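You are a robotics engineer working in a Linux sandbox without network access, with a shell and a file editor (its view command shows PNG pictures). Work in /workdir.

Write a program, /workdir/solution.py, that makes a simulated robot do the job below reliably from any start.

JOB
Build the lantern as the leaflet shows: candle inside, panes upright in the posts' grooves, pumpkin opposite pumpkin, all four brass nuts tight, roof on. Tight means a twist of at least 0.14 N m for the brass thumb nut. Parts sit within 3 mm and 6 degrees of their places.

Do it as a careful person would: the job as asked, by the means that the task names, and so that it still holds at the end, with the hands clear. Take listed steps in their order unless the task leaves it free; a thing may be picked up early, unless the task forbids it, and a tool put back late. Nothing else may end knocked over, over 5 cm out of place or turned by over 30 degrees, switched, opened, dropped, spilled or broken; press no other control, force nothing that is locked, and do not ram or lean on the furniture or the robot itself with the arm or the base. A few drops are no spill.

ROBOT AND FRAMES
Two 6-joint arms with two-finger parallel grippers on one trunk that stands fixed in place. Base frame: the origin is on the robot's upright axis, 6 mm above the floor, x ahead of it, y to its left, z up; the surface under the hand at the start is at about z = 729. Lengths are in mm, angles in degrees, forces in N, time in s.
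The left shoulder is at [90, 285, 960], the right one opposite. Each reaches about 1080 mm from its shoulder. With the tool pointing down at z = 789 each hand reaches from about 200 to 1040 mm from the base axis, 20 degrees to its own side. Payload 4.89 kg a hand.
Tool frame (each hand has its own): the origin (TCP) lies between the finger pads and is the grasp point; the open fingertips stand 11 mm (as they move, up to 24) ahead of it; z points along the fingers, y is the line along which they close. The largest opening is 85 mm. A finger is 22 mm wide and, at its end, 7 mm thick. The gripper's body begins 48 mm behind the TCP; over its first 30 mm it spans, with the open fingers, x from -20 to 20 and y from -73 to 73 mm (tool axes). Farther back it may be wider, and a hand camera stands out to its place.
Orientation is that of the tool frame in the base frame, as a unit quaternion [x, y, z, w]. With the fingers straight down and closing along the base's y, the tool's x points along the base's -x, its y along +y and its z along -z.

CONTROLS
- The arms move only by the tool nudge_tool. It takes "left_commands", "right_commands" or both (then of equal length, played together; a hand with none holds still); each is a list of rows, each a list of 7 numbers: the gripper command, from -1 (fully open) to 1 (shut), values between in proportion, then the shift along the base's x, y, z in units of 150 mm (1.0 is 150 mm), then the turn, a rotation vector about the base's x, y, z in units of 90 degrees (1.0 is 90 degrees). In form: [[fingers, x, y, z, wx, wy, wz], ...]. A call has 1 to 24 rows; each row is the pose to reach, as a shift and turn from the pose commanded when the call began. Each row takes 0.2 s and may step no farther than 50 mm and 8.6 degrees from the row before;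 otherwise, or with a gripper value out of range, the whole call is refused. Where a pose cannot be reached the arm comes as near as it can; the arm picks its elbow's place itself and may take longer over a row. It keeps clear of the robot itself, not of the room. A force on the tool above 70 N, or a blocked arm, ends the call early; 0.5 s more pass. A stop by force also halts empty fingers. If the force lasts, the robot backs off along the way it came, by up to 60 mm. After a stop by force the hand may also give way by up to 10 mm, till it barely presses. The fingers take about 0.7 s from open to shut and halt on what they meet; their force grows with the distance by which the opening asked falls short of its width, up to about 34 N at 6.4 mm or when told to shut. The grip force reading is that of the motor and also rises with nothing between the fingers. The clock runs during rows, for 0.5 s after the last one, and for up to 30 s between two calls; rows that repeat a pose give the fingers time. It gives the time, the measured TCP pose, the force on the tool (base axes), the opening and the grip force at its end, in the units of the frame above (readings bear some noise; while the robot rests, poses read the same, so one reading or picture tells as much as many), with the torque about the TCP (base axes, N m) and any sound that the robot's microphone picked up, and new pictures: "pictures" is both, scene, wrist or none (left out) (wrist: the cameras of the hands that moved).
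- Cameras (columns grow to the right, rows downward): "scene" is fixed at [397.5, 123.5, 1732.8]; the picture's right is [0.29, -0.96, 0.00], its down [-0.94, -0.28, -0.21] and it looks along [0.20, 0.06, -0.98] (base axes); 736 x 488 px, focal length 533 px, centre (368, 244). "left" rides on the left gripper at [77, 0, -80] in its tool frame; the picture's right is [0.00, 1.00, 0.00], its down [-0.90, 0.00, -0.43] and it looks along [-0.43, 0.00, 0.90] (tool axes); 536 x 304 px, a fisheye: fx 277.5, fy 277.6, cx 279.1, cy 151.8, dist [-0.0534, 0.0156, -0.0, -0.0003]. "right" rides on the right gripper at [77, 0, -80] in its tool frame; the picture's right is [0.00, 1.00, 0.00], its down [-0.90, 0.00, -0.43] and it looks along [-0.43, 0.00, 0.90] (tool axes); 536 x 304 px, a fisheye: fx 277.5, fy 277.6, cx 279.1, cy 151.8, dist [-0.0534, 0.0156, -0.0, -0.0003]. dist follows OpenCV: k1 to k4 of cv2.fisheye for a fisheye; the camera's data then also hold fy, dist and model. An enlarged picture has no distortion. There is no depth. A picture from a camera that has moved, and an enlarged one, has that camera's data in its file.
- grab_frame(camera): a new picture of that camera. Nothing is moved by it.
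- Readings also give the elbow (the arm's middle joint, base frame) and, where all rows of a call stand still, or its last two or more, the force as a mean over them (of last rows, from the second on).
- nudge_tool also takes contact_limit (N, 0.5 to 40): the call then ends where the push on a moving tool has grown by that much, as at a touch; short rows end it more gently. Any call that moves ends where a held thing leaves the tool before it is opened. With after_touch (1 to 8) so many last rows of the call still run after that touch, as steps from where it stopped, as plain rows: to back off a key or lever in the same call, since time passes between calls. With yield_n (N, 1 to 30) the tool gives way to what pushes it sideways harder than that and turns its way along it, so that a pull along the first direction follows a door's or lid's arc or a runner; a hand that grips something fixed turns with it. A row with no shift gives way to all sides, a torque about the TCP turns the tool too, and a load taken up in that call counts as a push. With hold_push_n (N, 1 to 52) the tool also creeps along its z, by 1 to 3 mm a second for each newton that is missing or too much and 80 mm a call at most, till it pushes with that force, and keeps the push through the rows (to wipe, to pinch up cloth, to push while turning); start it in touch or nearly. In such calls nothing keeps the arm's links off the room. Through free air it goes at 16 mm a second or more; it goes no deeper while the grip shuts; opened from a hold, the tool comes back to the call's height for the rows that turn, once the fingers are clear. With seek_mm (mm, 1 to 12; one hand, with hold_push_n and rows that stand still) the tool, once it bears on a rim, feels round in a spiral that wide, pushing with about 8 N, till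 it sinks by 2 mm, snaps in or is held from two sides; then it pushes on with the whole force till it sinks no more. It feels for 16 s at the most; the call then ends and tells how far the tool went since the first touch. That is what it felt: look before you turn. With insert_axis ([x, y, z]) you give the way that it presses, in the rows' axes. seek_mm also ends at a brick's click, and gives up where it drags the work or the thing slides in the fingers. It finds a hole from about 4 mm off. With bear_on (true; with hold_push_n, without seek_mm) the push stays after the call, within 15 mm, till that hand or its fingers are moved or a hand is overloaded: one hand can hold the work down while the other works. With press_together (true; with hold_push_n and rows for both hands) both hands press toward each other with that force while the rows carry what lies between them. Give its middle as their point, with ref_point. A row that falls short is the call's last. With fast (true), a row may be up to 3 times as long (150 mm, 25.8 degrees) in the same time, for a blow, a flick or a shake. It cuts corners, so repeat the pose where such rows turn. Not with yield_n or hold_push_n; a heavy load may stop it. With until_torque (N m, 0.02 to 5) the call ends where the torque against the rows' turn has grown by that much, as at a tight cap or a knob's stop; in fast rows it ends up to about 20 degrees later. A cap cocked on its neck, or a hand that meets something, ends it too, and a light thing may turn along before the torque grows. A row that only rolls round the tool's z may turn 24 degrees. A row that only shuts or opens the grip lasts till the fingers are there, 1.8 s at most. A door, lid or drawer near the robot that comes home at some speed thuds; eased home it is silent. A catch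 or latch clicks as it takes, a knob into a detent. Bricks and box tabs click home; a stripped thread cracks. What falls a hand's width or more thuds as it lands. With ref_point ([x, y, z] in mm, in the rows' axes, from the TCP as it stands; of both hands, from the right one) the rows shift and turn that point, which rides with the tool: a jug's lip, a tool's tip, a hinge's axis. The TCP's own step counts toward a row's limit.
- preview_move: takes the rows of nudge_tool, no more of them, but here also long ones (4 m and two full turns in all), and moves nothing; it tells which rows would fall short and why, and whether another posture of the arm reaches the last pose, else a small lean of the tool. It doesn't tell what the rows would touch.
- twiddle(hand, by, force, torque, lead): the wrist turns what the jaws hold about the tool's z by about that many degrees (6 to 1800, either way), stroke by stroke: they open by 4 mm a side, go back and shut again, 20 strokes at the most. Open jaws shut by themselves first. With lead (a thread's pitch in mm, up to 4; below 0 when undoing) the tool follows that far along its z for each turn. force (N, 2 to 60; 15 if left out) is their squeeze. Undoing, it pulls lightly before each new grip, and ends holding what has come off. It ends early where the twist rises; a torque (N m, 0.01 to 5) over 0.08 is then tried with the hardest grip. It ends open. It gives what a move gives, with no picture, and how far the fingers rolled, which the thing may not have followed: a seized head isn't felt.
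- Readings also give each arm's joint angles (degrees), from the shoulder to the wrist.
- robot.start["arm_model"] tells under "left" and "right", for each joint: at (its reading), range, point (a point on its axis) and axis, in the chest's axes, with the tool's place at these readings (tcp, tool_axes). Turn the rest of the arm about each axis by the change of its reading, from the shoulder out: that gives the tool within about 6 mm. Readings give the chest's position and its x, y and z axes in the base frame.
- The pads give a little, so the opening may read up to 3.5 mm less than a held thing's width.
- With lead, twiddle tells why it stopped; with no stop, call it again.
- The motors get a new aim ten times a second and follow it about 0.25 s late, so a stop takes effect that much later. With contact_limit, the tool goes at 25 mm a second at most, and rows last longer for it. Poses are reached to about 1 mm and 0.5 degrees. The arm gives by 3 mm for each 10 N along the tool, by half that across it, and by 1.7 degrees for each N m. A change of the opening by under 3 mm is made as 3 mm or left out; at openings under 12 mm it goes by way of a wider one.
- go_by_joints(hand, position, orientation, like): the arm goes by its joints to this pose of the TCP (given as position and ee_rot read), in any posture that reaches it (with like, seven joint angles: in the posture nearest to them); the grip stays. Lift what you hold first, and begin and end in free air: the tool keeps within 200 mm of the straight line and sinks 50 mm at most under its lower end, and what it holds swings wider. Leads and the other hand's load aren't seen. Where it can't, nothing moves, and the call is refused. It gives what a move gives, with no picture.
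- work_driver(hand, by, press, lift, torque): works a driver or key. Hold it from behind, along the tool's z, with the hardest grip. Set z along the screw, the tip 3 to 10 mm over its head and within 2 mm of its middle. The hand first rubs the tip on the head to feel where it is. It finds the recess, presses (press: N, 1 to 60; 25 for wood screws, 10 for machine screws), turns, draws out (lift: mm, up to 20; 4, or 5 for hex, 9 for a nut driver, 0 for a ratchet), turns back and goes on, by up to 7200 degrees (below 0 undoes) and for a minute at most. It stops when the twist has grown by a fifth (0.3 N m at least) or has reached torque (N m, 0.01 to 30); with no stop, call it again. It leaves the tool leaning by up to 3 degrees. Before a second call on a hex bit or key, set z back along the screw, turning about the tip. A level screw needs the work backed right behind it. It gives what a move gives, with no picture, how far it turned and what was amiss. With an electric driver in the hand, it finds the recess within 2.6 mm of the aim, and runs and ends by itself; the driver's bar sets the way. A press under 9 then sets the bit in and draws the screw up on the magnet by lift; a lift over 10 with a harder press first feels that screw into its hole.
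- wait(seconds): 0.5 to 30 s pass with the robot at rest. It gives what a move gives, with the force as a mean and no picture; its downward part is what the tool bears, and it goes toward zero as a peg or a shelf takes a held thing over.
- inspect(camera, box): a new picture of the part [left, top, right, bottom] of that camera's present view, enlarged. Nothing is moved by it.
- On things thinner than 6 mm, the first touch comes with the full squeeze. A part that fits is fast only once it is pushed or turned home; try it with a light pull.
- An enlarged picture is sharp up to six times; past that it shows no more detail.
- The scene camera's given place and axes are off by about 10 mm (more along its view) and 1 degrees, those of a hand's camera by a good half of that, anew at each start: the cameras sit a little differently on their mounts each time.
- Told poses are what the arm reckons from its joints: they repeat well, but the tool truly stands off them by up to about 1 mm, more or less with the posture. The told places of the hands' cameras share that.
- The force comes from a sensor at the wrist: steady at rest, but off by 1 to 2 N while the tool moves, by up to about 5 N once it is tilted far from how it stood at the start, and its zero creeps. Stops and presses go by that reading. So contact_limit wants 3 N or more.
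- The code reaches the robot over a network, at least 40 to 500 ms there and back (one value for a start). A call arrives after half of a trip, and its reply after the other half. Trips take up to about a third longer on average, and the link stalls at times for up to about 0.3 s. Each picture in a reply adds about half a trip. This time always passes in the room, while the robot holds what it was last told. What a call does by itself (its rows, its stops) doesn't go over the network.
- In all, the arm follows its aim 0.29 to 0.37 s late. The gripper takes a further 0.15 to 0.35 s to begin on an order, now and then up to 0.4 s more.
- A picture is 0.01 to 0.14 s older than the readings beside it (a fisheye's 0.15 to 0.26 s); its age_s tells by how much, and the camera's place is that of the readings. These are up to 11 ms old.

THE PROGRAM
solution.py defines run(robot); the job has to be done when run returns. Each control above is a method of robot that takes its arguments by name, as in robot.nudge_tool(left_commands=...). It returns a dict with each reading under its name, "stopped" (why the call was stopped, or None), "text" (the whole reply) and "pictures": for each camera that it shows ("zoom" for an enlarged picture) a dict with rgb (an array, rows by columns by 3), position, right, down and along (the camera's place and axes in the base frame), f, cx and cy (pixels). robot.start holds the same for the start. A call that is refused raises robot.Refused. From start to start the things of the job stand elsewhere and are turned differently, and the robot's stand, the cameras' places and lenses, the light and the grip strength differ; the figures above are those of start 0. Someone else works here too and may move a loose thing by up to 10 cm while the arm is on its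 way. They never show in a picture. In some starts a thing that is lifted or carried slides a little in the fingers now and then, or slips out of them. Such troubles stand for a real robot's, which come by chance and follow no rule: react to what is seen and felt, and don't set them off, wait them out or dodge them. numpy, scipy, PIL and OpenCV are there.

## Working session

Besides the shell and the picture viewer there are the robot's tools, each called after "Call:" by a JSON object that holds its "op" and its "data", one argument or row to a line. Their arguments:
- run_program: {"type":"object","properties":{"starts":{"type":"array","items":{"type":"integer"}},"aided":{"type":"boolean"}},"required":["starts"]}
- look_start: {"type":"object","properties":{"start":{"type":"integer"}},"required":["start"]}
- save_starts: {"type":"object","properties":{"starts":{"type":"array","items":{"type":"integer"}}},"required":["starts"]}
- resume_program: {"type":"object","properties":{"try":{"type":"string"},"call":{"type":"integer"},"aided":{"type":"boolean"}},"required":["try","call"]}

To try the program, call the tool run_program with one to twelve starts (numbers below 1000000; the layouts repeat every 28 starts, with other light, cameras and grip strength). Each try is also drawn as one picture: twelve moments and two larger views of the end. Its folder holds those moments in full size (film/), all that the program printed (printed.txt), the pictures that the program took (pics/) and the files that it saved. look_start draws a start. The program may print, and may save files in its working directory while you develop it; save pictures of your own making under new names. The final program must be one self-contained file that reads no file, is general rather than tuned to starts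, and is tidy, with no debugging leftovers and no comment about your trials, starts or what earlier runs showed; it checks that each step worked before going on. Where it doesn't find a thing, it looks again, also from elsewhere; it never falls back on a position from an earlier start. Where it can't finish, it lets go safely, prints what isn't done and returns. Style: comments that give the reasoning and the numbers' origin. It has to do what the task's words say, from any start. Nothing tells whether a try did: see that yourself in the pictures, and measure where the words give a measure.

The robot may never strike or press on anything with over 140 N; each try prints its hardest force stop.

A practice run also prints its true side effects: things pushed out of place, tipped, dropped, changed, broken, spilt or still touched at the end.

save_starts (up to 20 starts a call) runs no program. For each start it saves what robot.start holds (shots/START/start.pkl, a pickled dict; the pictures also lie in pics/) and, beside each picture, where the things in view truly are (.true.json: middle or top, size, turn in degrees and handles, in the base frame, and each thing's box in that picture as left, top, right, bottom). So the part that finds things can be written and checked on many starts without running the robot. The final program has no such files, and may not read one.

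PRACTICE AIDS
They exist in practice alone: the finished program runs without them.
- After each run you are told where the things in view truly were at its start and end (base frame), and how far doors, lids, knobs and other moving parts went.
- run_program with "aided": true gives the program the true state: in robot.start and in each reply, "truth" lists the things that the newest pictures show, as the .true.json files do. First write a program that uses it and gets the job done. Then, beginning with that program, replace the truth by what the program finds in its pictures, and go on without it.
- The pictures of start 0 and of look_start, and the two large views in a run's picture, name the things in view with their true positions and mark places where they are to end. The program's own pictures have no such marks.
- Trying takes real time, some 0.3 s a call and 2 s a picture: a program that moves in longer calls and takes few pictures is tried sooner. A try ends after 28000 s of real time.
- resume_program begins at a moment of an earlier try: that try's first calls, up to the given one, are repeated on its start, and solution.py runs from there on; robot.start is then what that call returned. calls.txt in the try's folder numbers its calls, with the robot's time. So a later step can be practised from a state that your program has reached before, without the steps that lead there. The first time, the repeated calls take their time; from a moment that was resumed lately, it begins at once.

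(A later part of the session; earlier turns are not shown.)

```bash
cd /workdir && wc -l src/* && cat src/00_head.py src/10_geometry.py src/20_view.py
```

```text
   23 src/00_head.py
  376 src/10_geometry.py
  167 src/20_view.py
  211 src/25_fit.py
  192 src/30_arm.py
   68 src/35_kit.py
  571 src/40_job.py
 1608 total
"""Builds the harvest lantern in the leaflet's order: candle, posts, pumpkin panes,
leaf panes, frame, nuts, roof.

Parts are found by colour in a sweep of wide pictures and then measured by fitting
their edges to enlarged ones. The fits have about 0.7 mm of play a side, so the
hand's camera is first calibrated on the lantern's base, and both the lantern and
the part in the fingers are measured anew before each part goes in. Lengths are in
mm, angles in degrees; poses are 4 x 4 matrices in the base frame.
"""
import functools
import itertools

import cv2
import numpy as np
from scipy import ndimage, optimize
from scipy.spatial import ConvexHull
from scipy.spatial.transform import Rotation


class Setback(Exception):
    """A step did not work; its text tells what was seen or felt."""


# ---------------------------------------------------------------- poses

inv = np.linalg.inv
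norm = np.linalg.norm
UP = np.array([0.0, 0.0, 1.0])


def twist(motion):
    """The pose for a shift (first three numbers) and a rotation vector (last three)."""
    result = np.eye(4)
    result[:3, :3] = Rotation.from_rotvec(motion[3:], degrees=True).as_matrix()
    result[:3, 3] = motion[:3]
    return result


def untwist(place):
    return np.r_[place[:3, 3], Rotation.from_matrix(place[:3, :3]).as_rotvec(degrees=True)]


def pose(x=0.0, y=0.0, z=0.0, yaw=0.0):
    return twist([x, y, z, 0, 0, yaw])


def turn(x=0.0, y=0.0, z=0.0):
    return twist([0, 0, 0, x, y, z])


def raised(place, height):
    return pose(z=height) @ place


def apply(place, points):
    return np.asarray(points) @ place[:3, :3].T + place[:3, 3]


def yaw_of(place):
    return np.degrees(np.arctan2(place[1, 0], place[0, 0]))


def tilt_of(place):
    return np.degrees(np.arccos(np.clip(place[2, 2], -1, 1)))


def wrap(angle, period=360.0):
    return (angle + period / 2) % period - period / 2


def best(options):
    """Of (score, ...) tuples, the one with the highest score."""
    return max(options, key=lambda option: option[0])


QUARTERS = [turn(z=90 * k) for k in range(4)]


# ---------------------------------------------------------------- shapes

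def rectangle(width, depth=None, middle=(0, 0)):
    half = np.array([width, width if depth is None else depth]) / 2
    return half * [[1, 1], [-1, 1], [-1, -1], [1, -1]] + middle


def polygon(radius, corners, middle=(0, 0)):
    angles = np.arange(corners) * 2 * np.pi / corners
    return radius * np.c_[np.cos(angles), np.sin(angles)] + middle


def at_height(outline, z):
    return np.c_[outline, np.full(len(outline), float(z))]


class Solid:
    """A convex body; it hides edges from a camera and stands in the hand's way."""

    def __init__(self, corners):
        hull = ConvexHull(corners)
        self.corners = hull.points[hull.vertices]
        self.triangles = hull.points[hull.simplices]
        self.planes = np.unique(hull.equations.round(5), axis=0)

    def heights(self, points):
        return points @ self.planes[:, :3].T + self.planes[:, 3]

    def distance(self, points):
        return self.heights(points).max(axis=-1)

    def hides(self, points, eye):
        # The body is shrunk by 0.1 mm, so that it does not hide its own near edges.
        start, end = self.heights(points) + 0.1, self.heights(eye) + 0.1
        crossing = start / np.where(start == end, 1e-9, start - end)
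        enters = np.where(start > 0, np.where(end > 0, 2.0, crossing), 0.0).max(axis=1)
        leaves = np.where((start <= 0) & (end > 0), crossing, 1.0).min(axis=1)
        return enters < leaves

    def skin(self, spacing):
        """Points all over the surface, about that far apart."""
        points = []
        for triangle in self.triangles:
            n = int(norm(triangle - np.roll(triangle, 1, axis=0), axis=1).max() / spacing) + 1
            shares = [(i, j, n - i - j) for i in range(n + 1) for j in range(n + 1 - i)]
            points.append(np.array(shares) @ triangle / n)
        points = np.vstack(points)
        _, keep = np.unique((points / spacing).round(), axis=0, return_index=True)
        return np.vstack([self.corners, points[keep]])


class Shape:
    """A part's bodies and visible edges. Its origin is the middle of its foot.

    period is the least turn about its upright axis that leaves it looking the same
    (0 for a round part), spacing the distance between the points of an edge, and
    fewest their least number.
    """

    def __init__(self, name, colour=None, period=360, spacing=4.0, fewest=1):
        self.name, self.colour, self.period, self.spacing, self.fewest = name, colour, period, spacing, fewest
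        self.solids, self.cylinders = [], []
        self.points, self.tangents = np.zeros((0, 3)), np.zeros((0, 3))

    def add_edge(self, points, tangents):
        self.points = np.vstack([self.points, points])
        self.tangents = np.vstack([self.tangents, tangents])

    def line(self, start, end):
        length = norm(end - start)
        count = max(self.fewest, round(length / self.spacing))
        shares = 0.08 + 0.84 * (np.arange(count)[:, None] + 0.5) / count  # corners blur
        self.add_edge(start + shares * (end - start), np.tile((end - start) / length, (count, 1)))

    def loop(self, outline, z):
        corners = at_height(outline, z)
        for start, end in zip(corners, np.roll(corners, -1, axis=0)):
            self.line(start, end)

    def circle(self, radius, z, middle=(0, 0)):
        spokes = polygon(1.0, max(12, round(2 * np.pi * radius / self.spacing)))
        self.add_edge(at_height(radius * spokes + middle, z), at_height(spokes[:, ::-1] * [-1, 1], 0))

    def body(self, *levels):
        self.solids.append(Solid(np.vstack([at_height(*level) for level in levels])))

    def faceted(self, *levels, solid=True):
        """A body with flat faces between outlines, each given as (outline, height)."""
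        for level in levels:
            self.loop(*level)
        for lower, upper in zip(levels, levels[1:]):
            for start, end in zip(at_height(*lower), at_height(*upper)):
                self.line(start, end)
        if solid:
            self.body(*levels)

    def cylinder(self, radius, foot, top, middle=(0, 0)):
        self.cylinders.append((np.array(middle, float), radius, foot, top))
        self.body((polygon(radius, 16, middle), foot), (polygon(radius, 16, middle), top))

    def include(self, shape, seat):
        """Adds another shape that stands upright on that seat."""
        if shape is not NUT:  # a nut's edges lie wherever its thread has left them
            self.add_edge(apply(seat, shape.points[::2]), shape.tangents[::2] @ seat[:3, :3].T)
        self.solids += [Solid(apply(seat, solid.corners)) for solid in shape.solids]
        self.cylinders += [(apply(seat, [*middle, 0])[:2], radius, foot + seat[2, 3], top + seat[2, 3])
                           for middle, radius, foot, top in shape.cylinders]

    def edges(self, eye):
        """Edge points and their directions; a cylinder's outline depends on the eye."""
        points, tangents = [self.points], [self.tangents]
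        for middle, radius, foot, top in self.cylinders:
            toward = eye[:2] - middle
            if norm(toward) < 1.5 * radius:
                continue
            heights = np.linspace(foot, top, max(4, round((top - foot) / self.spacing)) + 2)[1:-1]
            for side in (-1, 1):
                angle = np.arctan2(toward[1], toward[0]) + side * np.arccos(radius / norm(toward))
                limb = middle + radius * np.array([np.cos(angle), np.sin(angle)])
                points.append(np.c_[np.tile(limb, (len(heights), 1)), heights])
                tangents.append(np.tile(UP, (len(heights), 1)))
        return np.vstack(points), np.vstack(tangents)

    def corners(self):
        return np.vstack([solid.corners for solid in self.solids])

    def skin(self):
        return np.vstack([solid.skin(5.0) for solid in self.solids])

    def middle(self):
        return UP * self.corners[:, 2].max() / 2


# The kit's sizes, triangulated from enlarged pictures of its parts.
RODS = rectangle(80.0)
DECK = 18.0          # top of the base's board
RING_TOP = 24.0      # rim of the candle's ring
SHANK_TOP, ROD_TOP = 110.0, 124.0  # between them lies the thread
SOCKET_FLOOR = 14.8  # the posts stand in square sockets, 21.6 wide
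POST_HEIGHT = 89.7
PANE_WIDTH, PANE_THICKNESS, PANE_HEIGHT = 68.5, 4.0, 86.0
FRAME_WIDTH, FRAME_WINDOW, FRAME_HEIGHT = 110.0, 51.0, 10.0
POST_TOP = SOCKET_FLOOR + POST_HEIGHT
FRAME_TOP = POST_TOP + FRAME_HEIGHT
SPIGOT = 6.0         # the roof's plug, which goes into the frame's window
RACK_FLOOR, RACK_TOP = 6.0, 21.5
RACK_SLOTS = (-66.0, -22.0, 22.0, 66.0)
WALL = 185.0         # behind the leaflet's foot


def base_shape():
    shape = Shape("base", "walnut", 90, 5.0)
    shape.faceted((rectangle(115.8), 2.0), (rectangle(115.8), DECK - 0.3))
    for rod in RODS:
        shape.loop(rectangle(21.7, middle=rod), DECK)
        shape.cylinder(2.35, DECK, ROD_TOP, rod)
    shape.circle(19.7, RING_TOP)
    shape.circle(23.0, RING_TOP)
    return shape


def candle_shape():
    shape = Shape("candle", "cream", 0, 2.5)
    shape.cylinder(19.0, 0.0, 43.0)
    shape.circle(19.0, 0.0)
    shape.circle(17.6, 45.0)
    shape.cylinder(3.9, 49.5, 52.0)  # the flame's belly
    shape.body((polygon(2.0, 8), 45.0), (polygon(3.8, 8), 51.0), (polygon(0.5, 8), 61.0))
    return shape


def post_shape():
    """The grooves, 5.4 wide and 5 deep, open toward its x and y."""
    shape = Shape("post", "pine", 360, 1.6)
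    outline = np.array([[10, -10], [10, -2.7], [5, -2.7], [5, 2.7], [10, 2.7], [10, 10],
                        [2.7, 10], [2.7, 5], [-2.7, 5], [-2.7, 10], [-10, 10], [-10, -10]])
    for z in (0.0, POST_HEIGHT):
        shape.loop(outline, z)
        shape.circle(3.2, z)
    shape.spacing = 8.0
    for foot, top in zip(at_height(outline, 0.0), at_height(outline, POST_HEIGHT)):
        shape.line(foot, top)
    shape.body((outline, 0.0), (outline, POST_HEIGHT))
    return shape


def pane_shape(name, colour):
    # The hand's camera sees it edge-on, where only the short edges tell its place.
    shape = Shape(name, colour, 180, 7.0, fewest=10)
    outline = rectangle(PANE_WIDTH, PANE_THICKNESS)
    shape.faceted((outline, 0.0), (outline, PANE_HEIGHT))
    return shape


def rack_shape():
    shape = Shape("rack", "pine", 180, 5.0)
    shape.faceted((rectangle(90, 170), 0.0), (rectangle(90, 170), RACK_TOP))
    return shape


def frame_shape():
    shape = Shape("frame", "walnut", 90, 4.0)
    for width in (FRAME_WIDTH, FRAME_WINDOW):
        shape.faceted((rectangle(width), 0.0), (rectangle(width), FRAME_HEIGHT), solid=False)
    bar = rectangle(FRAME_WIDTH, (FRAME_WIDTH - FRAME_WINDOW) / 2, (0, (FRAME_WIDTH + FRAME_WINDOW) / 4))
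    for outline in (bar, -bar, bar[:, ::-1], -bar[:, ::-1]):
        shape.body((outline, 0.0), (outline, FRAME_HEIGHT))
    for rod in RODS:
        shape.circle(3.2, FRAME_HEIGHT, rod)
    return shape


def nut_shape():
    """Eight-sided, 18.5 across the flats, which face its x and y."""
    shape = Shape("nut", "brass", 45, 1.5)
    octagon = polygon(1.0, 16)[1::2]
    shape.faceted(*[(radius * octagon, z) for radius, z in ((7.5, 0), (10, 4), (10, 14), (6, 19))])
    shape.circle(2.6, 0.0)
    return shape


def roof_shape():
    shape = Shape("roof", "black", 90, 3.0)
    shape.faceted((rectangle(49.7), 0.0), (rectangle(49.7), SPIGOT))
    shape.faceted((rectangle(60), SPIGOT), (rectangle(60), 9.0), (rectangle(18), 22.0))
    shape.cylinder(8.5, 29.0, 38.0)
    shape.circle(6.0, 41.0)
    shape.body((polygon(5.0, 8), 22.0), (polygon(5.9, 8), 41.0))
    return shape


def tip_shape():
    """What a rod shows over the frame."""
    shape = Shape("rod's tip", spacing=0.8)
    shape.cylinder(2.5, 0.0, 10.0)
    shape.circle(2.5, 0.0)
    shape.circle(2.5, 10.0)
    return shape


def leaflet_shape():
    """An A3 board that leans back along its x by 37 degrees, with the rules of its print."""
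    shape = Shape("leaflet", spacing=15.0)
    sheet = pose(z=4) @ turn(y=37)
    for up in (0, 88, 176):
        shape.line(*apply(sheet, [(0, -210, up), (0, 210, up)]))
    for across in (-210, 0, 210):
        shape.line(*apply(sheet, [(0, across, 0), (0, across, 176)]))
    shape.body((rectangle(WALL + 4, 420, (WALL / 2 - 2, 0)), 0.0), (rectangle(6, 420, (WALL - 3, 0)), 242.0))
    return shape


BASE, CANDLE, POST, RACK = base_shape(), candle_shape(), post_shape(), rack_shape()
PUMPKIN, LEAF = pane_shape("pumpkin pane", "orange"), pane_shape("leaf pane", "green")
FRAME, NUT, ROOF = frame_shape(), nut_shape(), roof_shape()
TIP, LEAFLET = tip_shape(), leaflet_shape()
PANES = (PUMPKIN, LEAF)


def fingertip(opening):
    """How far the tips stand ahead of the TCP: 11 open, 24 shut, on links of 57 mm."""
    return np.sqrt(57.15 ** 2 - (opening / 2 - 5.5) ** 2) - 32.5


@functools.lru_cache(maxsize=None)
def gripper_shape(opening):
    """The hand in its tool frame, as measured in pictures from the other hand."""
    shape = Shape("hand")
    tip, inner = fingertip(opening), opening / 2

    def slab(half_width, profile):
        shape.solids.append(Solid([(x, y, z) for x in (-half_width, half_width) for y, z in profile]))

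    for side in (-1, 1):
        slab(11, rectangle(7.5, 37.5, (side * (inner + 3.75), tip - 18.75)))  # pad
        slab(8, rectangle(6, 32, (side * (inner + 10.5), tip - 22)))          # its back
        linkage = [(inner, tip - 37), (inner + 14, tip - 34), (inner + 31, tip - 43),
                   (max(inner + 31, 64), -70), (62, -90), (6, -72)]
        slab(18, np.array(linkage) * [side, 1])
    shape.body((rectangle(40, 50), -48), (rectangle(40, 80), -75), (rectangle(40, 80), -92))
    shape.body((polygon(40, 12), -90), (polygon(40, 12), -200))
    shape.body((rectangle(40, 36, (79, 0)), -76), (rectangle(66, 36, (66, 0)), -115))   # camera
    shape.body((rectangle(26, 40, (-42, 0)), -76), (rectangle(26, 40, (-42, 0)), -115))  # its plug
    return shape


class Thing:
    """A shape at a place."""

    def __init__(self, shape, place):
        self.shape, self.place = shape, place

    @property
    def middle(self):
        return apply(self.place, self.shape.middle)

    @property
    def corners(self):
        return apply(self.place, self.shape.corners)

    @property
    def skin(self):
        return apply(self.place, self.shape.skin)

    def distance(self, points):
        local = apply(inv(self.place), points)
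        return np.min([solid.distance(local) for solid in self.shape.solids], axis=0)

    def hides(self, points, eye):
        to_local = inv(self.place)
        points, eye = apply(to_local, points), apply(to_local, eye)
        hidden = np.zeros(len(points), bool)
        for solid in self.shape.solids:
            if solid.distance(eye) > 15:  # nearer than that is only the camera's own housing
                hidden |= solid.hides(points, eye)
        return hidden


# ---------------------------------------------------------------- pictures

# Ranges of hue, saturation and brightness, with the grey table taken as white.
COLOURS = {
    "walnut": ((8, 30), (0.15, 0.62), (0.2, 1.0)),
    "pine": ((29, 43), (0.22, 0.68), (0.35, 2.0)),
    "orange": ((10, 30), (0.6, 1.0), (0.3, 2.0)),
    "green": ((62, 110), (0.36, 0.9), (0.15, 1.1)),
    "brass": ((38, 54), (0.5, 1.0), (0.35, 2.0)),
    "cream": ((28, 65), (0.065, 0.28), (0.7, 2.0)),
    "amber": ((25, 52), (0.3, 1.0), (0.3, 2.0)),
    "grey": ((0, 360), (0.0, 0.12), (0.55, 1.3)),
    "black": ((0, 360), (0.0, 0.22), (0.05, 0.58)),
}
EDGE_DIRECTIONS = 12


def fisheye_pixels(lens, local):
    """OpenCV's fisheye model, for points in the camera's frame."""
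    off_axis = np.maximum(np.hypot(local[..., 0], local[..., 1]), 1e-9)
    angle = np.minimum(np.arctan2(off_axis, local[..., 2]), 1.6)
    bent = angle * (1 + sum(k * angle ** (2 * i + 2) for i, k in enumerate(lens["dist"])))
    return local[..., :2] * (bent / off_axis)[..., None] * [lens["f"], lens["fy"]] + [lens["cx"], lens["cy"]]


def told_camera(picture):
    place = np.eye(4)
    place[:3, :3] = Rotation.from_matrix(np.c_[picture["right"], picture["down"], picture["along"]]).as_matrix()
    place[:3, 3] = picture["position"]
    return place


def sample(image, pixels):
    pixels = np.asarray(pixels, np.float32)
    return cv2.remap(image, pixels[..., 0], pixels[..., 1], cv2.INTER_LINEAR, borderMode=cv2.BORDER_REPLICATE)


class View:
    """One picture of a hand's camera, wide or enlarged."""

    def __init__(self, picture, hand):
        self.picture, self.hand = picture, hand
        self.told = told_camera(picture)
        self.opening, self.load, self.grip = round(hand.width), hand.load, hand.grip

    @property
    def camera(self):
        return self.told @ self.hand.mount_error

    @property
    def tool(self):
        return self.told @ inv(self.hand.mount)

    @property
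    def gripper(self):
        return Thing(gripper_shape(self.opening), self.tool)

    @property
    def held(self):
        return [Thing(self.load, self.tool @ self.grip)] if self.load else []

    def pixels(self, points, camera=None):
        local = apply(inv(self.camera if camera is None else camera), points)
        if "dist" in self.picture:
            return fisheye_pixels(self.picture, local)
        centre = [self.picture["cx"], self.picture["cy"]]
        return local[..., :2] / np.maximum(local[..., 2:], 1.0) * self.picture["f"] + centre

    def inside(self, pixels, margin=4):
        rows, columns = self.picture["rgb"].shape[:2]
        return np.all((pixels >= margin) & (pixels < [columns - margin, rows - margin]), axis=-1)

    def scale(self, point):
        """Pixels per mm at that point."""
        return self.picture["f"] / norm(point - self.camera[:3, 3])

    def hsv(self):
        """Colours relative to the table's grey, which takes out the camera's cast and gain."""
        rgb = self.picture["rgb"].astype(np.float32)
        some = rgb[::4, ::4].reshape(-1, 3)
        red, green, blue = some.T
        grey = ((some.min(axis=1) > 90) & (np.ptp(some, axis=1) < 0.27 * some.max(axis=1))
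                & (2 * green - red - blue < 0.12 * green))  # not the green table next door
        white = np.median(some[grey], axis=0) if grey.any() else some.mean(axis=0)
        return cv2.cvtColor(cv2.GaussianBlur(rgb / white, (0, 0), 0.8), cv2.COLOR_RGB2HSV)

    def surroundings(self):
        """The usual brightness round each pixel, over about 20 degrees of the view."""
        levels = (100 * self.hsv[..., 2]).clip(0, 255).astype(np.uint8)
        return cv2.medianBlur(levels, min(int(self.picture["f"] / 6), 127) * 2 + 1) / 100

    def coloured(self, colour):
        low, high = np.transpose(COLOURS[colour])
        mask = np.all((self.hsv >= low) & (self.hsv <= high), axis=2)
        if colour == "cream":  # in bright light it loses its hue, but outshines the table round it
            mask |= (self.hsv[..., 1] < 0.2) & (self.hsv[..., 2] > 1.1 * np.maximum(self.surroundings, 1.0))
        return mask.astype(np.float32)

    def unblocked(self):
        """1 where the picture shows the room, 0 on the fingers, their load and the black border."""
        mask = (self.picture["rgb"].max(axis=2) > 6).astype(np.float32)
        for thing in (self.gripper, *self.held):
            for solid in thing.shape.solids[:7]:  # the rest of the hand is behind the camera
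                outline = self.pixels(apply(thing.place, solid.corners)).clip(-2000, 2000)
                cv2.fillConvexPoly(mask, cv2.convexHull(outline.astype(np.int32)), 0.0)
        return cv2.erode(mask, np.ones((15, 15)))

    def lab(self):
        lab = cv2.cvtColor(self.picture["rgb"].astype(np.float32) / 255, cv2.COLOR_RGB2Lab)
        return cv2.GaussianBlur(lab, (0, 0), 0.9)

    def grain(self):
        """The slope that noise alone gives; most of any picture is plain surface."""
        return max(0.12, float(np.median(norm(self.lab[::3, 2:] - self.lab[::3, :-2], axis=2))) / 2)

    def edge_maps(self):
        """For each direction, from 0 to 1, how clearly an edge runs across it."""
        down, right = np.gradient(self.lab, axis=(0, 1))
        xx, xy, yy = (cv2.blur((a * b).sum(axis=2), (3, 3))
                      for a, b in ((right, right), (right, down), (down, down)))
        slope = np.sqrt(np.maximum(xx + yy, 1e-9))
        clear = np.maximum(slope - 2 * self.grain, 0)
        clear /= clear + 1.5
        maps = []
        for angle in np.arange(EDGE_DIRECTIONS) * 2 * np.pi / EDGE_DIRECTIONS:
            agreement = ((xx - yy) * np.cos(angle) + 2 * xy * np.sin(angle)) / slope ** 2
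            maps.append((clear * np.maximum(agreement, 0) ** 3).astype(np.float32))
        return maps

    def visible_edges(self, thing, blockers=()):
        """The thing's edge points and tangents (in its own frame) that this picture shows."""
        eye = self.camera[:3, 3]
        points, tangents = thing.shape.edges(apply(inv(thing.place), eye))
        placed = apply(thing.place, points)
        shown = self.inside(self.pixels(placed))
        for blocker in (thing, self.gripper, *blockers):
            shown &= ~blocker.hides(placed, eye)
        return points[shown], tangents[shown]

    def outline(self, place, points, tangents):
        """Pixels of edge points, and the edges' normals there."""
        pixels = self.pixels(apply(place, points))
        along = self.pixels(apply(place, points + 0.1 * tangents)) - pixels
        return pixels, along[:, ::-1] * [-1, 1] / (norm(along, axis=1, keepdims=True) + 1e-9)

    def nearest_edges(self, pixels, normals, reach):
        """Offsets along the normals to the likeliest edge within reach, and trust from 0 to 1."""
        offsets = np.arange(-reach - 2, reach + 3)
        across = pixels[:, None] + offsets[:, None] * normals[:, None]
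        along = (normals[:, ::-1] * [-1, 1])[:, None]
        profile = sum(sample(self.lab, across + shift * along) for shift in (-2, 0, 2)) / 3
        slope = norm(profile[:, 2:] - profile[:, :-2], axis=2) / 2
        before, at, after = slope[:, :-2], slope[:, 1:-1], slope[:, 2:]
        peaks = at * ((at >= before) & (at > after))
        peak = (np.sqrt(peaks) * np.exp(-0.7 * (offsets[2:-2] / reach) ** 2)).argmax(axis=1)
        index = np.arange(len(pixels)), peak
        bend = np.minimum(before[index] - 2 * at[index] + after[index], -1e-6)
        found = peak - reach + np.clip(0.5 * (before[index] - after[index]) / bend, -0.5, 0.5)
        return found, np.clip((peaks[index] - 2 * self.grain) / 1.5, 0, 1)
```

```bash
cd /workdir && cat src/25_fit.py src/30_arm.py
```

```text
# ---------------------------------------------------------------- measuring

# How far a thing may be from where it is expected: x, y, z, then turns about them.
ON_TABLE = (8, 8, 0.5, 0.05, 0.05, 10)
# A held part, in axes whose x and y lie in the pads, y downward: as it was gripped, once it
# has slid, and once it has been knocked.
AS_GRIPPED = (1.5, 0.05, 0.3, 0.3, 1, 0.02)
SLID = (0.05, 3, 0.3, 0.3, 1, 0.02)
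KNOCKED = (3, 3, 0.3, 0.3, 1, 5)
MOUNT_DOUBT = (6, 6, 10, 0.6, 0.6, 0.6)  # a hand's camera on its mount


def fit(view, thing, doubt, blockers=(), frame=None):
    """Moves a thing till its edges lie on those in the picture.

    doubt holds the standard deviations of its place, in the axes of frame (else upright
    axes at its middle). Gives the share of the edges that were met, and the new place.
    """
    points, tangents = view.visible_edges(thing, blockers)
    if len(points) < 10:
        return 0.0, thing.place
    frame = pose(*thing.middle) if frame is None else frame
    in_frame, stiffness, state = inv(frame) @ thing.place, np.power(doubt, -2.0), np.zeros(6)

    def place(at):
        return frame @ twist(at) @ in_frame

    for reach in (7, 5, 3, 3):  # pixels
        pixels, normals = view.outline(place(state), points, tangents)
        offsets, trust = view.nearest_edges(pixels, normals, reach)
        nudged = np.array([view.pixels(apply(place(state + 0.01 * step), points)) for step in np.eye(6)])
        slopes = ((nudged - pixels) * normals).sum(axis=2).T / 0.01
        change = np.zeros(6)
        for tolerance in np.geomspace(reach / 2, reach / 6, 6):
            # Neighbouring points share their errors, hence the weight of only a half each.
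            weights = 0.5 * trust / (1 + ((offsets - slopes @ change) / tolerance) ** 2)
            change = np.linalg.solve(slopes.T * weights @ slopes + np.diag(stiffness),
                                     slopes.T * weights @ offsets - state * stiffness)
        state += change
    met = (trust > 0.1) * np.exp(-((offsets - slopes @ change) / 1.5) ** 2)
    return float(met.mean()), place(state)


def search(view, thing, span, turns, blockers=(), frame=None, count=5):
    """Likely places of a thing that may have slid by span along the x and y of frame
    (else of the table) and turned about its z by one of turns. Best first."""
    frame = pose(*thing.middle) if frame is None else frame
    scale = view.scale(thing.middle)
    step = max(4 / scale, span / 16)
    blur = np.ones((int(step * scale) // 2 * 2 + 1,) * 2)  # no edge may fall between two steps
    maps = np.array([cv2.blur(cv2.dilate(layer, blur), (3, 3)) for layer in view.edge_maps])
    maps[:, [0, -1]] = maps[:, :, [0, -1]] = 0
    line = np.arange(-round(span / step), round(span / step) + 1) * step
    shifts = np.array(list(itertools.product(line, line, [0.0])))
    found = []
    for angle in turns:
        place = frame @ turn(z=angle) @ inv(frame) @ thing.place
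        points, tangents = view.visible_edges(Thing(thing.shape, place), blockers)
        if len(points) < 10:
            continue
        pixels, normals = view.outline(place, points, tangents)
        direction = np.round(np.arctan2(normals[:, 1], normals[:, 0]) / np.pi * EDGE_DIRECTIONS).astype(int)
        drift = [view.pixels(apply(place, points) + frame[:3, axis]) - pixels for axis in (0, 1)]
        moved = (pixels + 0.5 + np.tensordot(shifts[:, :2], drift, 1)).astype(int)
        moved = moved.clip(0, np.array(maps.shape[:0:-1]) - 1)
        scores = maps[direction % EDGE_DIRECTIONS, moved[..., 1], moved[..., 0]].mean(axis=1)
        found.append((scores.max(), pose(*frame[:3, :3] @ shifts[scores.argmax()]) @ place))
    places = []
    for _, place in sorted(found, key=lambda entry: -entry[0]):
        if all(abs(apply(place - other, thing.shape.corners)).max() > 2.5 for other in places):
            places.append(place)
    return places[:count]


def recognise(view, thing, span, turns, doubt, blockers=(), frame=None):
    """The best fit among the likely places of a thing."""
    places = [thing.place, *search(view, thing, span, turns, blockers, frame)]
    for _ in range(2):  # once more from the best place, where other edges may show
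        quality, place = best(fit(view, Thing(thing.shape, place), doubt, blockers, frame) for place in places)
        places = [place]
    return quality, place


def pad_axes(view):
    across = np.cross(view.tool[:3, 1], UP) / norm(view.tool[:2, 1])
    axes = view.tool @ pose(z=12)
    axes[:3, :3] = np.c_[across, np.cross(view.tool[:3, 1], across), view.tool[:3, 1]]
    return axes


def fit_load(view, shifts, doubt, blockers=()):
    """The best fit of the held part, from each of these shifts between the pads."""
    (part,), pads = view.held, pad_axes(view)
    starts = (Thing(part.shape, pads @ pose(*shift) @ inv(pads) @ part.place) for shift in shifts)
    return best(fit(view, start, doubt, blockers, pads) for start in starts)


def fit_slide(view, blockers=()):
    return fit_load(view, [(0, slide) for slide in np.arange(-3, 28, 1.5)], SLID, blockers)


def match_grooves(view, place):
    """Turns a post's place so that its grooves lie where its nearer end shows two notches."""
    end = POST_HEIGHT * (apply(inv(place), view.camera[:3, 3])[2] > 0)
    within = [(6.2, 0), (6.2, 1.2), (6.2, -1.2), (7, 1.5), (8.6, 1.5), (7, -1.5), (8.6, -1.5)]
    beside = [(4.1, 0), (4.1, 1.2), (4.1, -1.2), (7, 4.0), (8.6, 4.0), (7, -4.0), (8.6, -4.0)]
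    pairs = np.array([at_height(within, end), at_height(beside, end)])
    colours = np.array([sample(view.lab, view.pixels(apply(place @ quarter, pairs))) for quarter in QUARTERS])
    contrast = norm(colours[:, 0] - colours[:, 1], axis=2).mean(axis=1)
    return place @ QUARTERS[np.minimum(contrast, np.roll(contrast, -1)).argmax()]


def solve_mount(views, places, shape):
    """The camera's error on its mount and the place of a level thing, such that the places
    that the views gave for that thing, each by itself, agree."""
    points = shape.corners[::max(1, len(shape.corners) // 16)]
    seen = [view.pixels(apply(place, points)) for view, place in zip(views, places)]
    start = pose(*places[0][:3, 3], yaw_of(places[0]))

    def misfit(state):
        placed = apply(start @ pose(*state[6:]), points)
        offsets = [(view.pixels(placed, view.told @ twist(state[:6])) - pixels) / view.scale(placed[0])
                   for view, pixels in zip(views, seen)]
        return np.r_[np.ravel(offsets) / 0.5, state[:6] / MOUNT_DOUBT]

    state = optimize.least_squares(misfit, np.zeros(10), loss="soft_l1").x
    return twist(state[:6]), start @ pose(*state[6:])


def all_turns(shape, period=None):
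    """Turns in steps that move the shape's rim by about 1 mm."""
    period = shape.period if period is None else period
    step = np.clip(np.degrees(1.2 / norm(shape.corners[:, :2], axis=1).max()), 1.5, 5)
    return np.arange(-period / 2, period / 2, step) if period else [0.0]


def colour_share(view, thing, blockers=()):
    """How much of the thing's visible surface has the colour that it should have."""
    eye, points = view.camera[:3, 3], thing.skin
    pixels = view.pixels(thing.middle + 0.93 * (points - thing.middle))
    shown = view.inside(pixels)
    for blocker in (thing, view.gripper, *blockers):
        shown &= ~blocker.hides(points, eye)
    return float(sample(view.coloured(thing.shape.colour), pixels[None, shown]).mean()) if shown.any() else 0.0


class TableMap:
    """What several wide pictures agree on, as maps of the table seen from above."""

    CELL = 4.0

    def __init__(self, views, table):
        self.views, self.table, self.layers = views, table, {}
        eyes = np.array([view.camera[:2, 3] for view in views])
        self.corner = eyes.min(axis=0) - [200, 450]  # as far as the fisheye sees well
        size = ((eyes.max(axis=0) + 450 - self.corner) / self.CELL).astype(int)
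        self.grid = self.corner + self.CELL * np.moveaxis(np.indices(size), 0, -1)

    def agreement(self, images, height):
        """The weighted mean of one image per view, on a level at that height."""
        points = np.dstack([self.grid, np.full(self.grid.shape[:2], self.table + height)])
        votes, total = 0.0, 0.02
        for view, image in zip(self.views, images):
            pixels = view.pixels(points)
            nearness = (300 / norm(points - view.camera[:3, 3], axis=2)).clip(0, 1) ** 3
            weight = nearness * view.inside(pixels) * sample(view.unblocked, pixels)
            votes, total = votes + weight * sample(image, pixels), total + weight
        return (votes / total).astype(np.float32)

    def layer(self, colour, height):
        if (colour, height) not in self.layers:
            self.layers[colour, height] = self.agreement([view.coloured(colour) for view in self.views], height)
        return self.layers[colour, height]

    def match(self, thing, colour, height):
        """For each cell, how well that colour fills the thing's section at that height, and only that."""
        half = int(norm(thing.corners[:, :2], axis=1).max() / self.CELL) + 6
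        cells = self.CELL * (np.moveaxis(np.indices((2 * half + 1,) * 2), 0, -1) - half)
        within = thing.distance(np.dstack([cells, np.full(cells.shape[:2], height)])) < 0.5
        outside = ndimage.distance_transform_edt(~within) * self.CELL
        around = (outside > 7) & (outside < 18)
        return cv2.filter2D(self.layer(colour, height), -1, within / within.sum() - around / around.sum())

    def candidates(self, shape, rest, sections):
        """Where the shape, resting that way, explains the (colour, height) sections: (score, place)."""
        yaws = np.arange(0, 180, 7.5)
        scores = [np.mean([self.match(Thing(shape, pose(yaw=yaw) @ rest), *section) for section in sections], axis=0)
                  for yaw in yaws]
        top, which = np.max(scores, axis=0), np.argmax(scores, axis=0)
        peaks = np.argwhere((top == ndimage.maximum_filter(top, 13)) & (top > 0.15))
        return [(float(top[i, j]), pose(*self.grid[i, j], self.table, yaws[which[i, j]]) @ rest) for i, j in peaks]

    def locate(self, shape, yaws):
        """Where a large thing's edges fall on edges in the pictures, and how well: (score, place)."""
        edges = [cv2.blur(np.max(view.edge_maps, axis=0), (3, 3)) for view in self.views]
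        edges = [image - cv2.blur(image, (15, 15)) for image in edges]  # clutter counts for nothing
        heights = shape.points[:, 2].round()
        layers = {height: self.agreement(edges, height).clip(-0.1, 0.1) for height in set(heights)}
        found = []
        for yaw in yaws:
            cells = (apply(pose(yaw=yaw), shape.points)[:, :2] / self.CELL).round().astype(int)
            scores = sum(np.roll(layers[height], -cell, (0, 1)) for height, cell in zip(heights, cells)) / len(cells)
            found.append((scores.max(), pose(*self.grid.reshape(-1, 2)[scores.argmax()], self.table, yaw)))
        return best(found)

    def bare_spots(self):
        """Points of the table, 20 mm apart, each with its distance from what is not bare table."""
        room = ndimage.distance_transform_edt(self.layer("grey", 0) > 0.5) * self.CELL
        return zip(self.grid[::5, ::5].reshape(-1, 2), room[::5, ::5].ravel())


# ---------------------------------------------------------------- arms

FINGERS_DOWN = turn(y=180)
WIDE_OPEN = 85.0
ROW_MM, ROW_DEGREES, ROLL_DEGREES, MAX_ROWS = 45.0, 7.4, 22.6, 24  # just within nudge_tool's limits


def tool_pose(position, yaw, lean=(0, 0, 0)):
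    """Fingers down, turned by yaw (0: camera toward the robot), then leant over."""
    return twist([*position, *lean]) @ pose(yaw=yaw) @ FINGERS_DOWN


class Hand:
    """One arm with its gripper and camera."""

    # Link lengths as robot.start["arm_model"] gives them: upper arm, forearm, sideways
    # offset of the wrist, first to second wrist joint, wrist to TCP.
    UPPER, FORE, OFFSET, WRIST, TOOL = 425.0, 392.0, 134.0, 100.0, 242.0

    def __init__(self, robot, side):
        self.robot, self.side = robot, side
        self.reading = start = robot.start
        first_joint = np.array(start["arm_model"][side]["point"][0])
        self.shoulder = start["chest position"] + first_joint @ np.array(start["chest axes"])
        self.home = self.aim = self.tool
        self.opening = min(self.width, WIDE_OPEN)
        self.lens = start["pictures"][side]
        self.first_mount = inv(self.tool) @ told_camera(self.lens)
        self.mount_samples = [np.zeros(6)]
        self.mount = self.first_mount  # the camera in the tool frame, as told
        self.mount_error = np.eye(4)   # where it truly sits, seen from there
        self.calibrated = False
        self.load = None               # the shape in the fingers
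        self.grip = None               # its place in the tool frame
        self.source = None             # where it was picked up

    # -- readings

    @property
    def tool(self):
        place = pose(*self.reading[self.side + "_position"])
        place[:3, :3] = Rotation.from_quat(self.reading[self.side + "_ee_rot"]).as_matrix()
        return place

    @property
    def width(self):
        return self.reading[self.side + "_width"]

    @property
    def force(self):
        return np.array(self.reading.get(self.side + "_mean force", self.reading[self.side + "_ft_force"]))

    @property
    def torque(self):
        return np.array(self.reading[self.side + "_ft_torque"])

    # -- reach

    def heading(self, wrist):
        """Direction of the arm's plane, which passes beside the wrist."""
        x, y = (wrist - self.shoulder)[:2]
        aside = np.arcsin(min(1.0, self.OFFSET / np.hypot(x, y)))
        return np.degrees(np.arctan2(y, x) + np.sign(self.shoulder[1]) * aside)

    def posture(self, place):
        """The centres of the elbow and of the three wrist joints, and the roll joint's angle."""
        along = place[:3, 2]
        third = place[:3, 3] - self.TOOL * along
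        across = pose(yaw=self.heading(third))[:3, 1]
        axis = np.cross(along, across)
        axis /= max(norm(axis), 1e-6)
        second = third - self.WRIST * axis
        offset = np.sign(self.shoulder[1]) * self.OFFSET * across
        span = second + offset - self.shoulder
        cosine = (self.UPPER ** 2 + span @ span - self.FORE ** 2) / (2 * self.UPPER * norm(span))
        upper_arm = Rotation.from_rotvec(-np.arccos(min(cosine, 1)) * across).apply(self.UPPER * span / norm(span))
        roll = np.arctan2(np.cross(axis, place[:3, 0]) @ along, -axis @ place[:3, 0])
        return np.array([self.shoulder - offset + upper_arm, second + offset, second, third]), np.degrees(roll)

    def reaches(self, place, spare=15.0):
        """The elbow must stay bent and the roll under its 175 degrees. Hand and wrist keep off
        the trunk, and the elbow out of the room behind it, which no camera sees."""
        (elbow, first, _, third), roll = self.posture(place)
        return (norm(first - self.shoulder) < self.UPPER + self.FORE - spare and abs(roll) < 165
                and min(place[0, 3], third[0]) > 290 and elbow[0] > -140)

    def nearest_station(self, place):
        """That pose, drawn toward the middle of the arm's range till it is in reach."""
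        for share in np.arange(0, 1, 0.02):
            station = pose(*share * (self.shoulder[:2] + [480, 0] - place[:2, 3])) @ place
            if self.reaches(station, spare=30):
                break
        return station

    def coordinates(self, place):
        """Position, yaw and lean, with the yaw counted the way that the roll joint can go."""
        axis = np.cross(-UP, place[:3, 2])
        lean = axis / max(norm(axis), 1e-9) * np.degrees(np.arctan2(norm(axis), -place[2, 2]))
        yaw = yaw_of(turn(*-lean) @ place @ inv(FINGERS_DOWN))
        heading = self.heading(place[:3, 3] - self.TOOL * place[:3, 2])
        return np.r_[place[:3, 3], heading + wrap(yaw - heading), lean]

    # -- moving

    def path(self, start, end, step=ROW_MM, step_degrees=ROW_DEGREES):
        first, last = self.coordinates(start), self.coordinates(end)
        change = last - first
        rows = max(1, int(np.ceil(max(norm(change[:3]) / step, norm(change[3:]) / step_degrees) - 1e-6)))
        stations = (first + change * row / rows for row in range(1, rows + 1))
        return [tool_pose(at[:3], at[3], at[4:]) for at in stations]

    def play(self, places, **options):
        """Runs through these poses, one a row. Gives the reason if it was stopped."""
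        for first in range(0, len(places), MAX_ROWS):
            start, batch = self.aim, places[first:first + MAX_ROWS]
            fingers = 1 - 2 * self.opening / WIDE_OPEN
            rows, previous = [], np.zeros(3)
            for place in batch:
                turned = untwist(place @ inv(start))[3:]
                if norm(turned - previous) > 180:  # past half a turn, keep counting the same way round
                    turned *= 1 - 360 / norm(turned)
                rows.append(np.r_[fingers, (place - start)[:3, 3] / 150, turned / 90].tolist())
                previous = turned
            self.reading = self.robot.nudge_tool(**{self.side + "_commands": rows}, **options)
            self.aim = batch[-1]
            off = untwist(inv(self.aim) @ self.tool)
            if self.reading["stopped"] or norm(off[:3]) > 8 or norm(off[3:]) > 4:
                self.aim = self.halted_on([start, *batch])
                return self.reading["stopped"] or "the arm fell short"
        return None

    def halted_on(self, places):
        """After a stop, the robot aims at that point of the rows' line which the tool has got to."""
        line, here = np.array([self.coordinates(place) for place in places]), self.coordinates(self.tool)
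        steps = np.diff(line, axis=0)
        shares = ((here - line[:-1]) * steps).sum(axis=1) / ((steps ** 2).sum(axis=1) + 1e-9)
        at = min(line[:-1] + shares.clip(0, 1)[:, None] * steps, key=lambda point: norm(point - here))
        return tool_pose(at[:3], at[3], at[4:]) if norm(at - here) < 2 else self.tool

    def go(self, *places, step=ROW_MM, step_degrees=ROW_DEGREES, rest=0):
        """Moves through free air; rest rows at the end let the arm come to a stand."""
        rows = []
        for start, end in zip((self.aim, *places), places):
            rows += self.path(start, end, step, step_degrees)
        stopped = self.play(rows + rest * [places[-1]])
        if stopped:
            raise Setback(f"the {self.side} hand did not arrive: {stopped}")

    def settle(self, target, point, tolerance=0.35):
        """Brings a point of the tool onto its aim.

        The arm lands up to 1 mm and half a degree off, but reads where it is. It leaves out or
        overdoes moves as small as that, so each correction goes by a short detour.
        """
        self.go(target, step=15, rest=1)
        for _ in range(3):
            askew = norm(untwist(inv(target) @ self.tool)[3:]) > tolerance
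            miss = apply(self.tool - target, np.zeros(3) if askew else point)
            if norm(miss[:2]) < tolerance and not askew:
                break
            self.aim = pose(*0.7 * miss) @ self.aim
            self.go(raised(target, 1.5) @ turn(x=1.2 * askew, z=1.2 * askew), target, rest=1)

    def set_fingers(self, opening):
        self.opening = opening
        self.play(3 * [self.aim])  # the gripper may begin up to 0.75 s late

    # -- looking

    def view(self, picture):
        # Both readings are rounded; their mean relation is good to a few hundredths.
        self.mount_samples.append(untwist(inv(self.tool @ self.first_mount) @ told_camera(picture)))
        self.mount = self.first_mount @ twist(np.median(self.mount_samples, axis=0))
        return View(picture, self)

    def wide_view(self):
        return self.view(self.robot.grab_frame(camera=self.side)["pictures"][self.side])

    def close_view(self, points, margin=8.0):
        """An enlarged picture of these points, with a margin in mm round them."""
        local = apply(inv(self.tool @ self.mount @ self.mount_error), points)
        pixels = fisheye_pixels(self.lens, local)
        scale = self.lens["f"] / norm(local, axis=1).mean()
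        # At least 80 mm across: any closer, the bevels on the edges show as edges of their own.
        extra = max(margin * scale, (80 * scale - np.ptp(pixels, axis=0).max()) / 2)
        size = np.array(self.lens["rgb"].shape[1::-1])
        low = np.clip(pixels.min(axis=0) - extra, 0, size - 40)
        high = np.clip(pixels.max(axis=0) + extra, low + 40, size)
        box = [int(side) for side in (*low, *high)]
        return self.view(self.robot.inspect(camera=self.side, box=box)["pictures"]["zoom"])
```

```bash
cd /workdir && cat src/35_kit.py
```

```text
# ---------------------------------------------------------------- the kit

class Handling:
    """How a part is gripped and where it may catch on its way in.

    width is what the jaws read on it, tips the height of the fingertips over its foot, yaws
    the ways that the hand may face, catches the heights over its seat at which it meets an edge.
    """

    def __init__(self, width, tips, yaws, catches, aside=0.0):
        self.width, self.catches = width, catches
        self.opening = width + 11.0
        self.grasps = [tool_pose((0, aside, tips + fingertip(width)), yaw) for yaw in yaws]
        if aside:
            self.grasps = [quarter @ grasp for quarter in QUARTERS for grasp in self.grasps]


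PANE_HANDLING = Handling(PANE_THICKNESS, 56.0, (0, 180), (POST_TOP - DECK,))
HANDLING = {
    CANDLE: Handling(38.0, 16.0, range(0, 360, 15), (RING_TOP - DECK,)),
    POST: Handling(20.0, 58.0, range(0, 360, 90), np.array([ROD_TOP, SHANK_TOP, DECK]) - SOCKET_FLOOR),
    PUMPKIN: PANE_HANDLING,
    LEAF: PANE_HANDLING,
    # The frame is wider than the jaws open, so one finger goes into its window.
    FRAME: Handling(29.5, 1.8, (0, 180), (ROD_TOP - POST_TOP,), aside=(FRAME_WIDTH + FRAME_WINDOW) / 4),
    NUT: Handling(19.6, 3.5, range(0, 360, 45), (ROD_TOP - FRAME_TOP,)),
    ROOF: Handling(17.0, 24.5, range(0, 360, 15), (SPIGOT,)),
}

# The leaflet's steps, each with its parts' seats on the base.
STEPS = {
    CANDLE: [pose(z=DECK)],
    POST: [quarter @ pose(*RODS[2], SOCKET_FLOOR) for quarter in QUARTERS],
    PUMPKIN: [quarter @ pose(0, RODS[2, 1], DECK) for quarter in QUARTERS[0::2]],
    LEAF: [quarter @ pose(0, RODS[2, 1], DECK) for quarter in QUARTERS[1::2]],
    FRAME: [pose(z=POST_TOP)],
    NUT: [quarter @ pose(*RODS[2], FRAME_TOP) for quarter in QUARTERS],
    ROOF: [pose(z=FRAME_TOP - SPIGOT)],
}

# How things rest before they are used, and the colours of their sections at some heights.
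RESTS = {
    BASE: [(pose(), [("walnut", 15)])],
    RACK: [(pose(), [("pine", 18)])],
    CANDLE: [(pose(), [("cream", 36), ("amber", 51)])],
    POST: [(pose(), [("pine", 45), ("pine", 80)])],
    PUMPKIN: [(pose(z=RACK_FLOOR), [("orange", 82)])],
    LEAF: [(pose(z=RACK_FLOOR), [("green", 82)])],
    FRAME: [(pose(), [("walnut", 7)])],
    NUT: [(pose(), [("brass", 10)])],
    ROOF: [(pose(), [("black", 7.5)])],
}

PITCH = 0.8         # M5
THREAD_START = 4.8  # a nut drops over the rod's tip and meets the thread this far over its seat
TIGHT = 0.14        # N m, as the job asks


def equivalents(shape, place):
    return [place @ turn(z=angle) for angle in range(0, 360, shape.period or 15)]


def clearance(place, opening, things):
    """The least distance between the hand at that place and these things."""
    near = [thing.skin for thing in things if norm((thing.middle - place[:3, 3])[:2]) < 220]
    return Thing(gripper_shape(round(opening)), place).distance(np.vstack(near)).min() if near else np.inf
```

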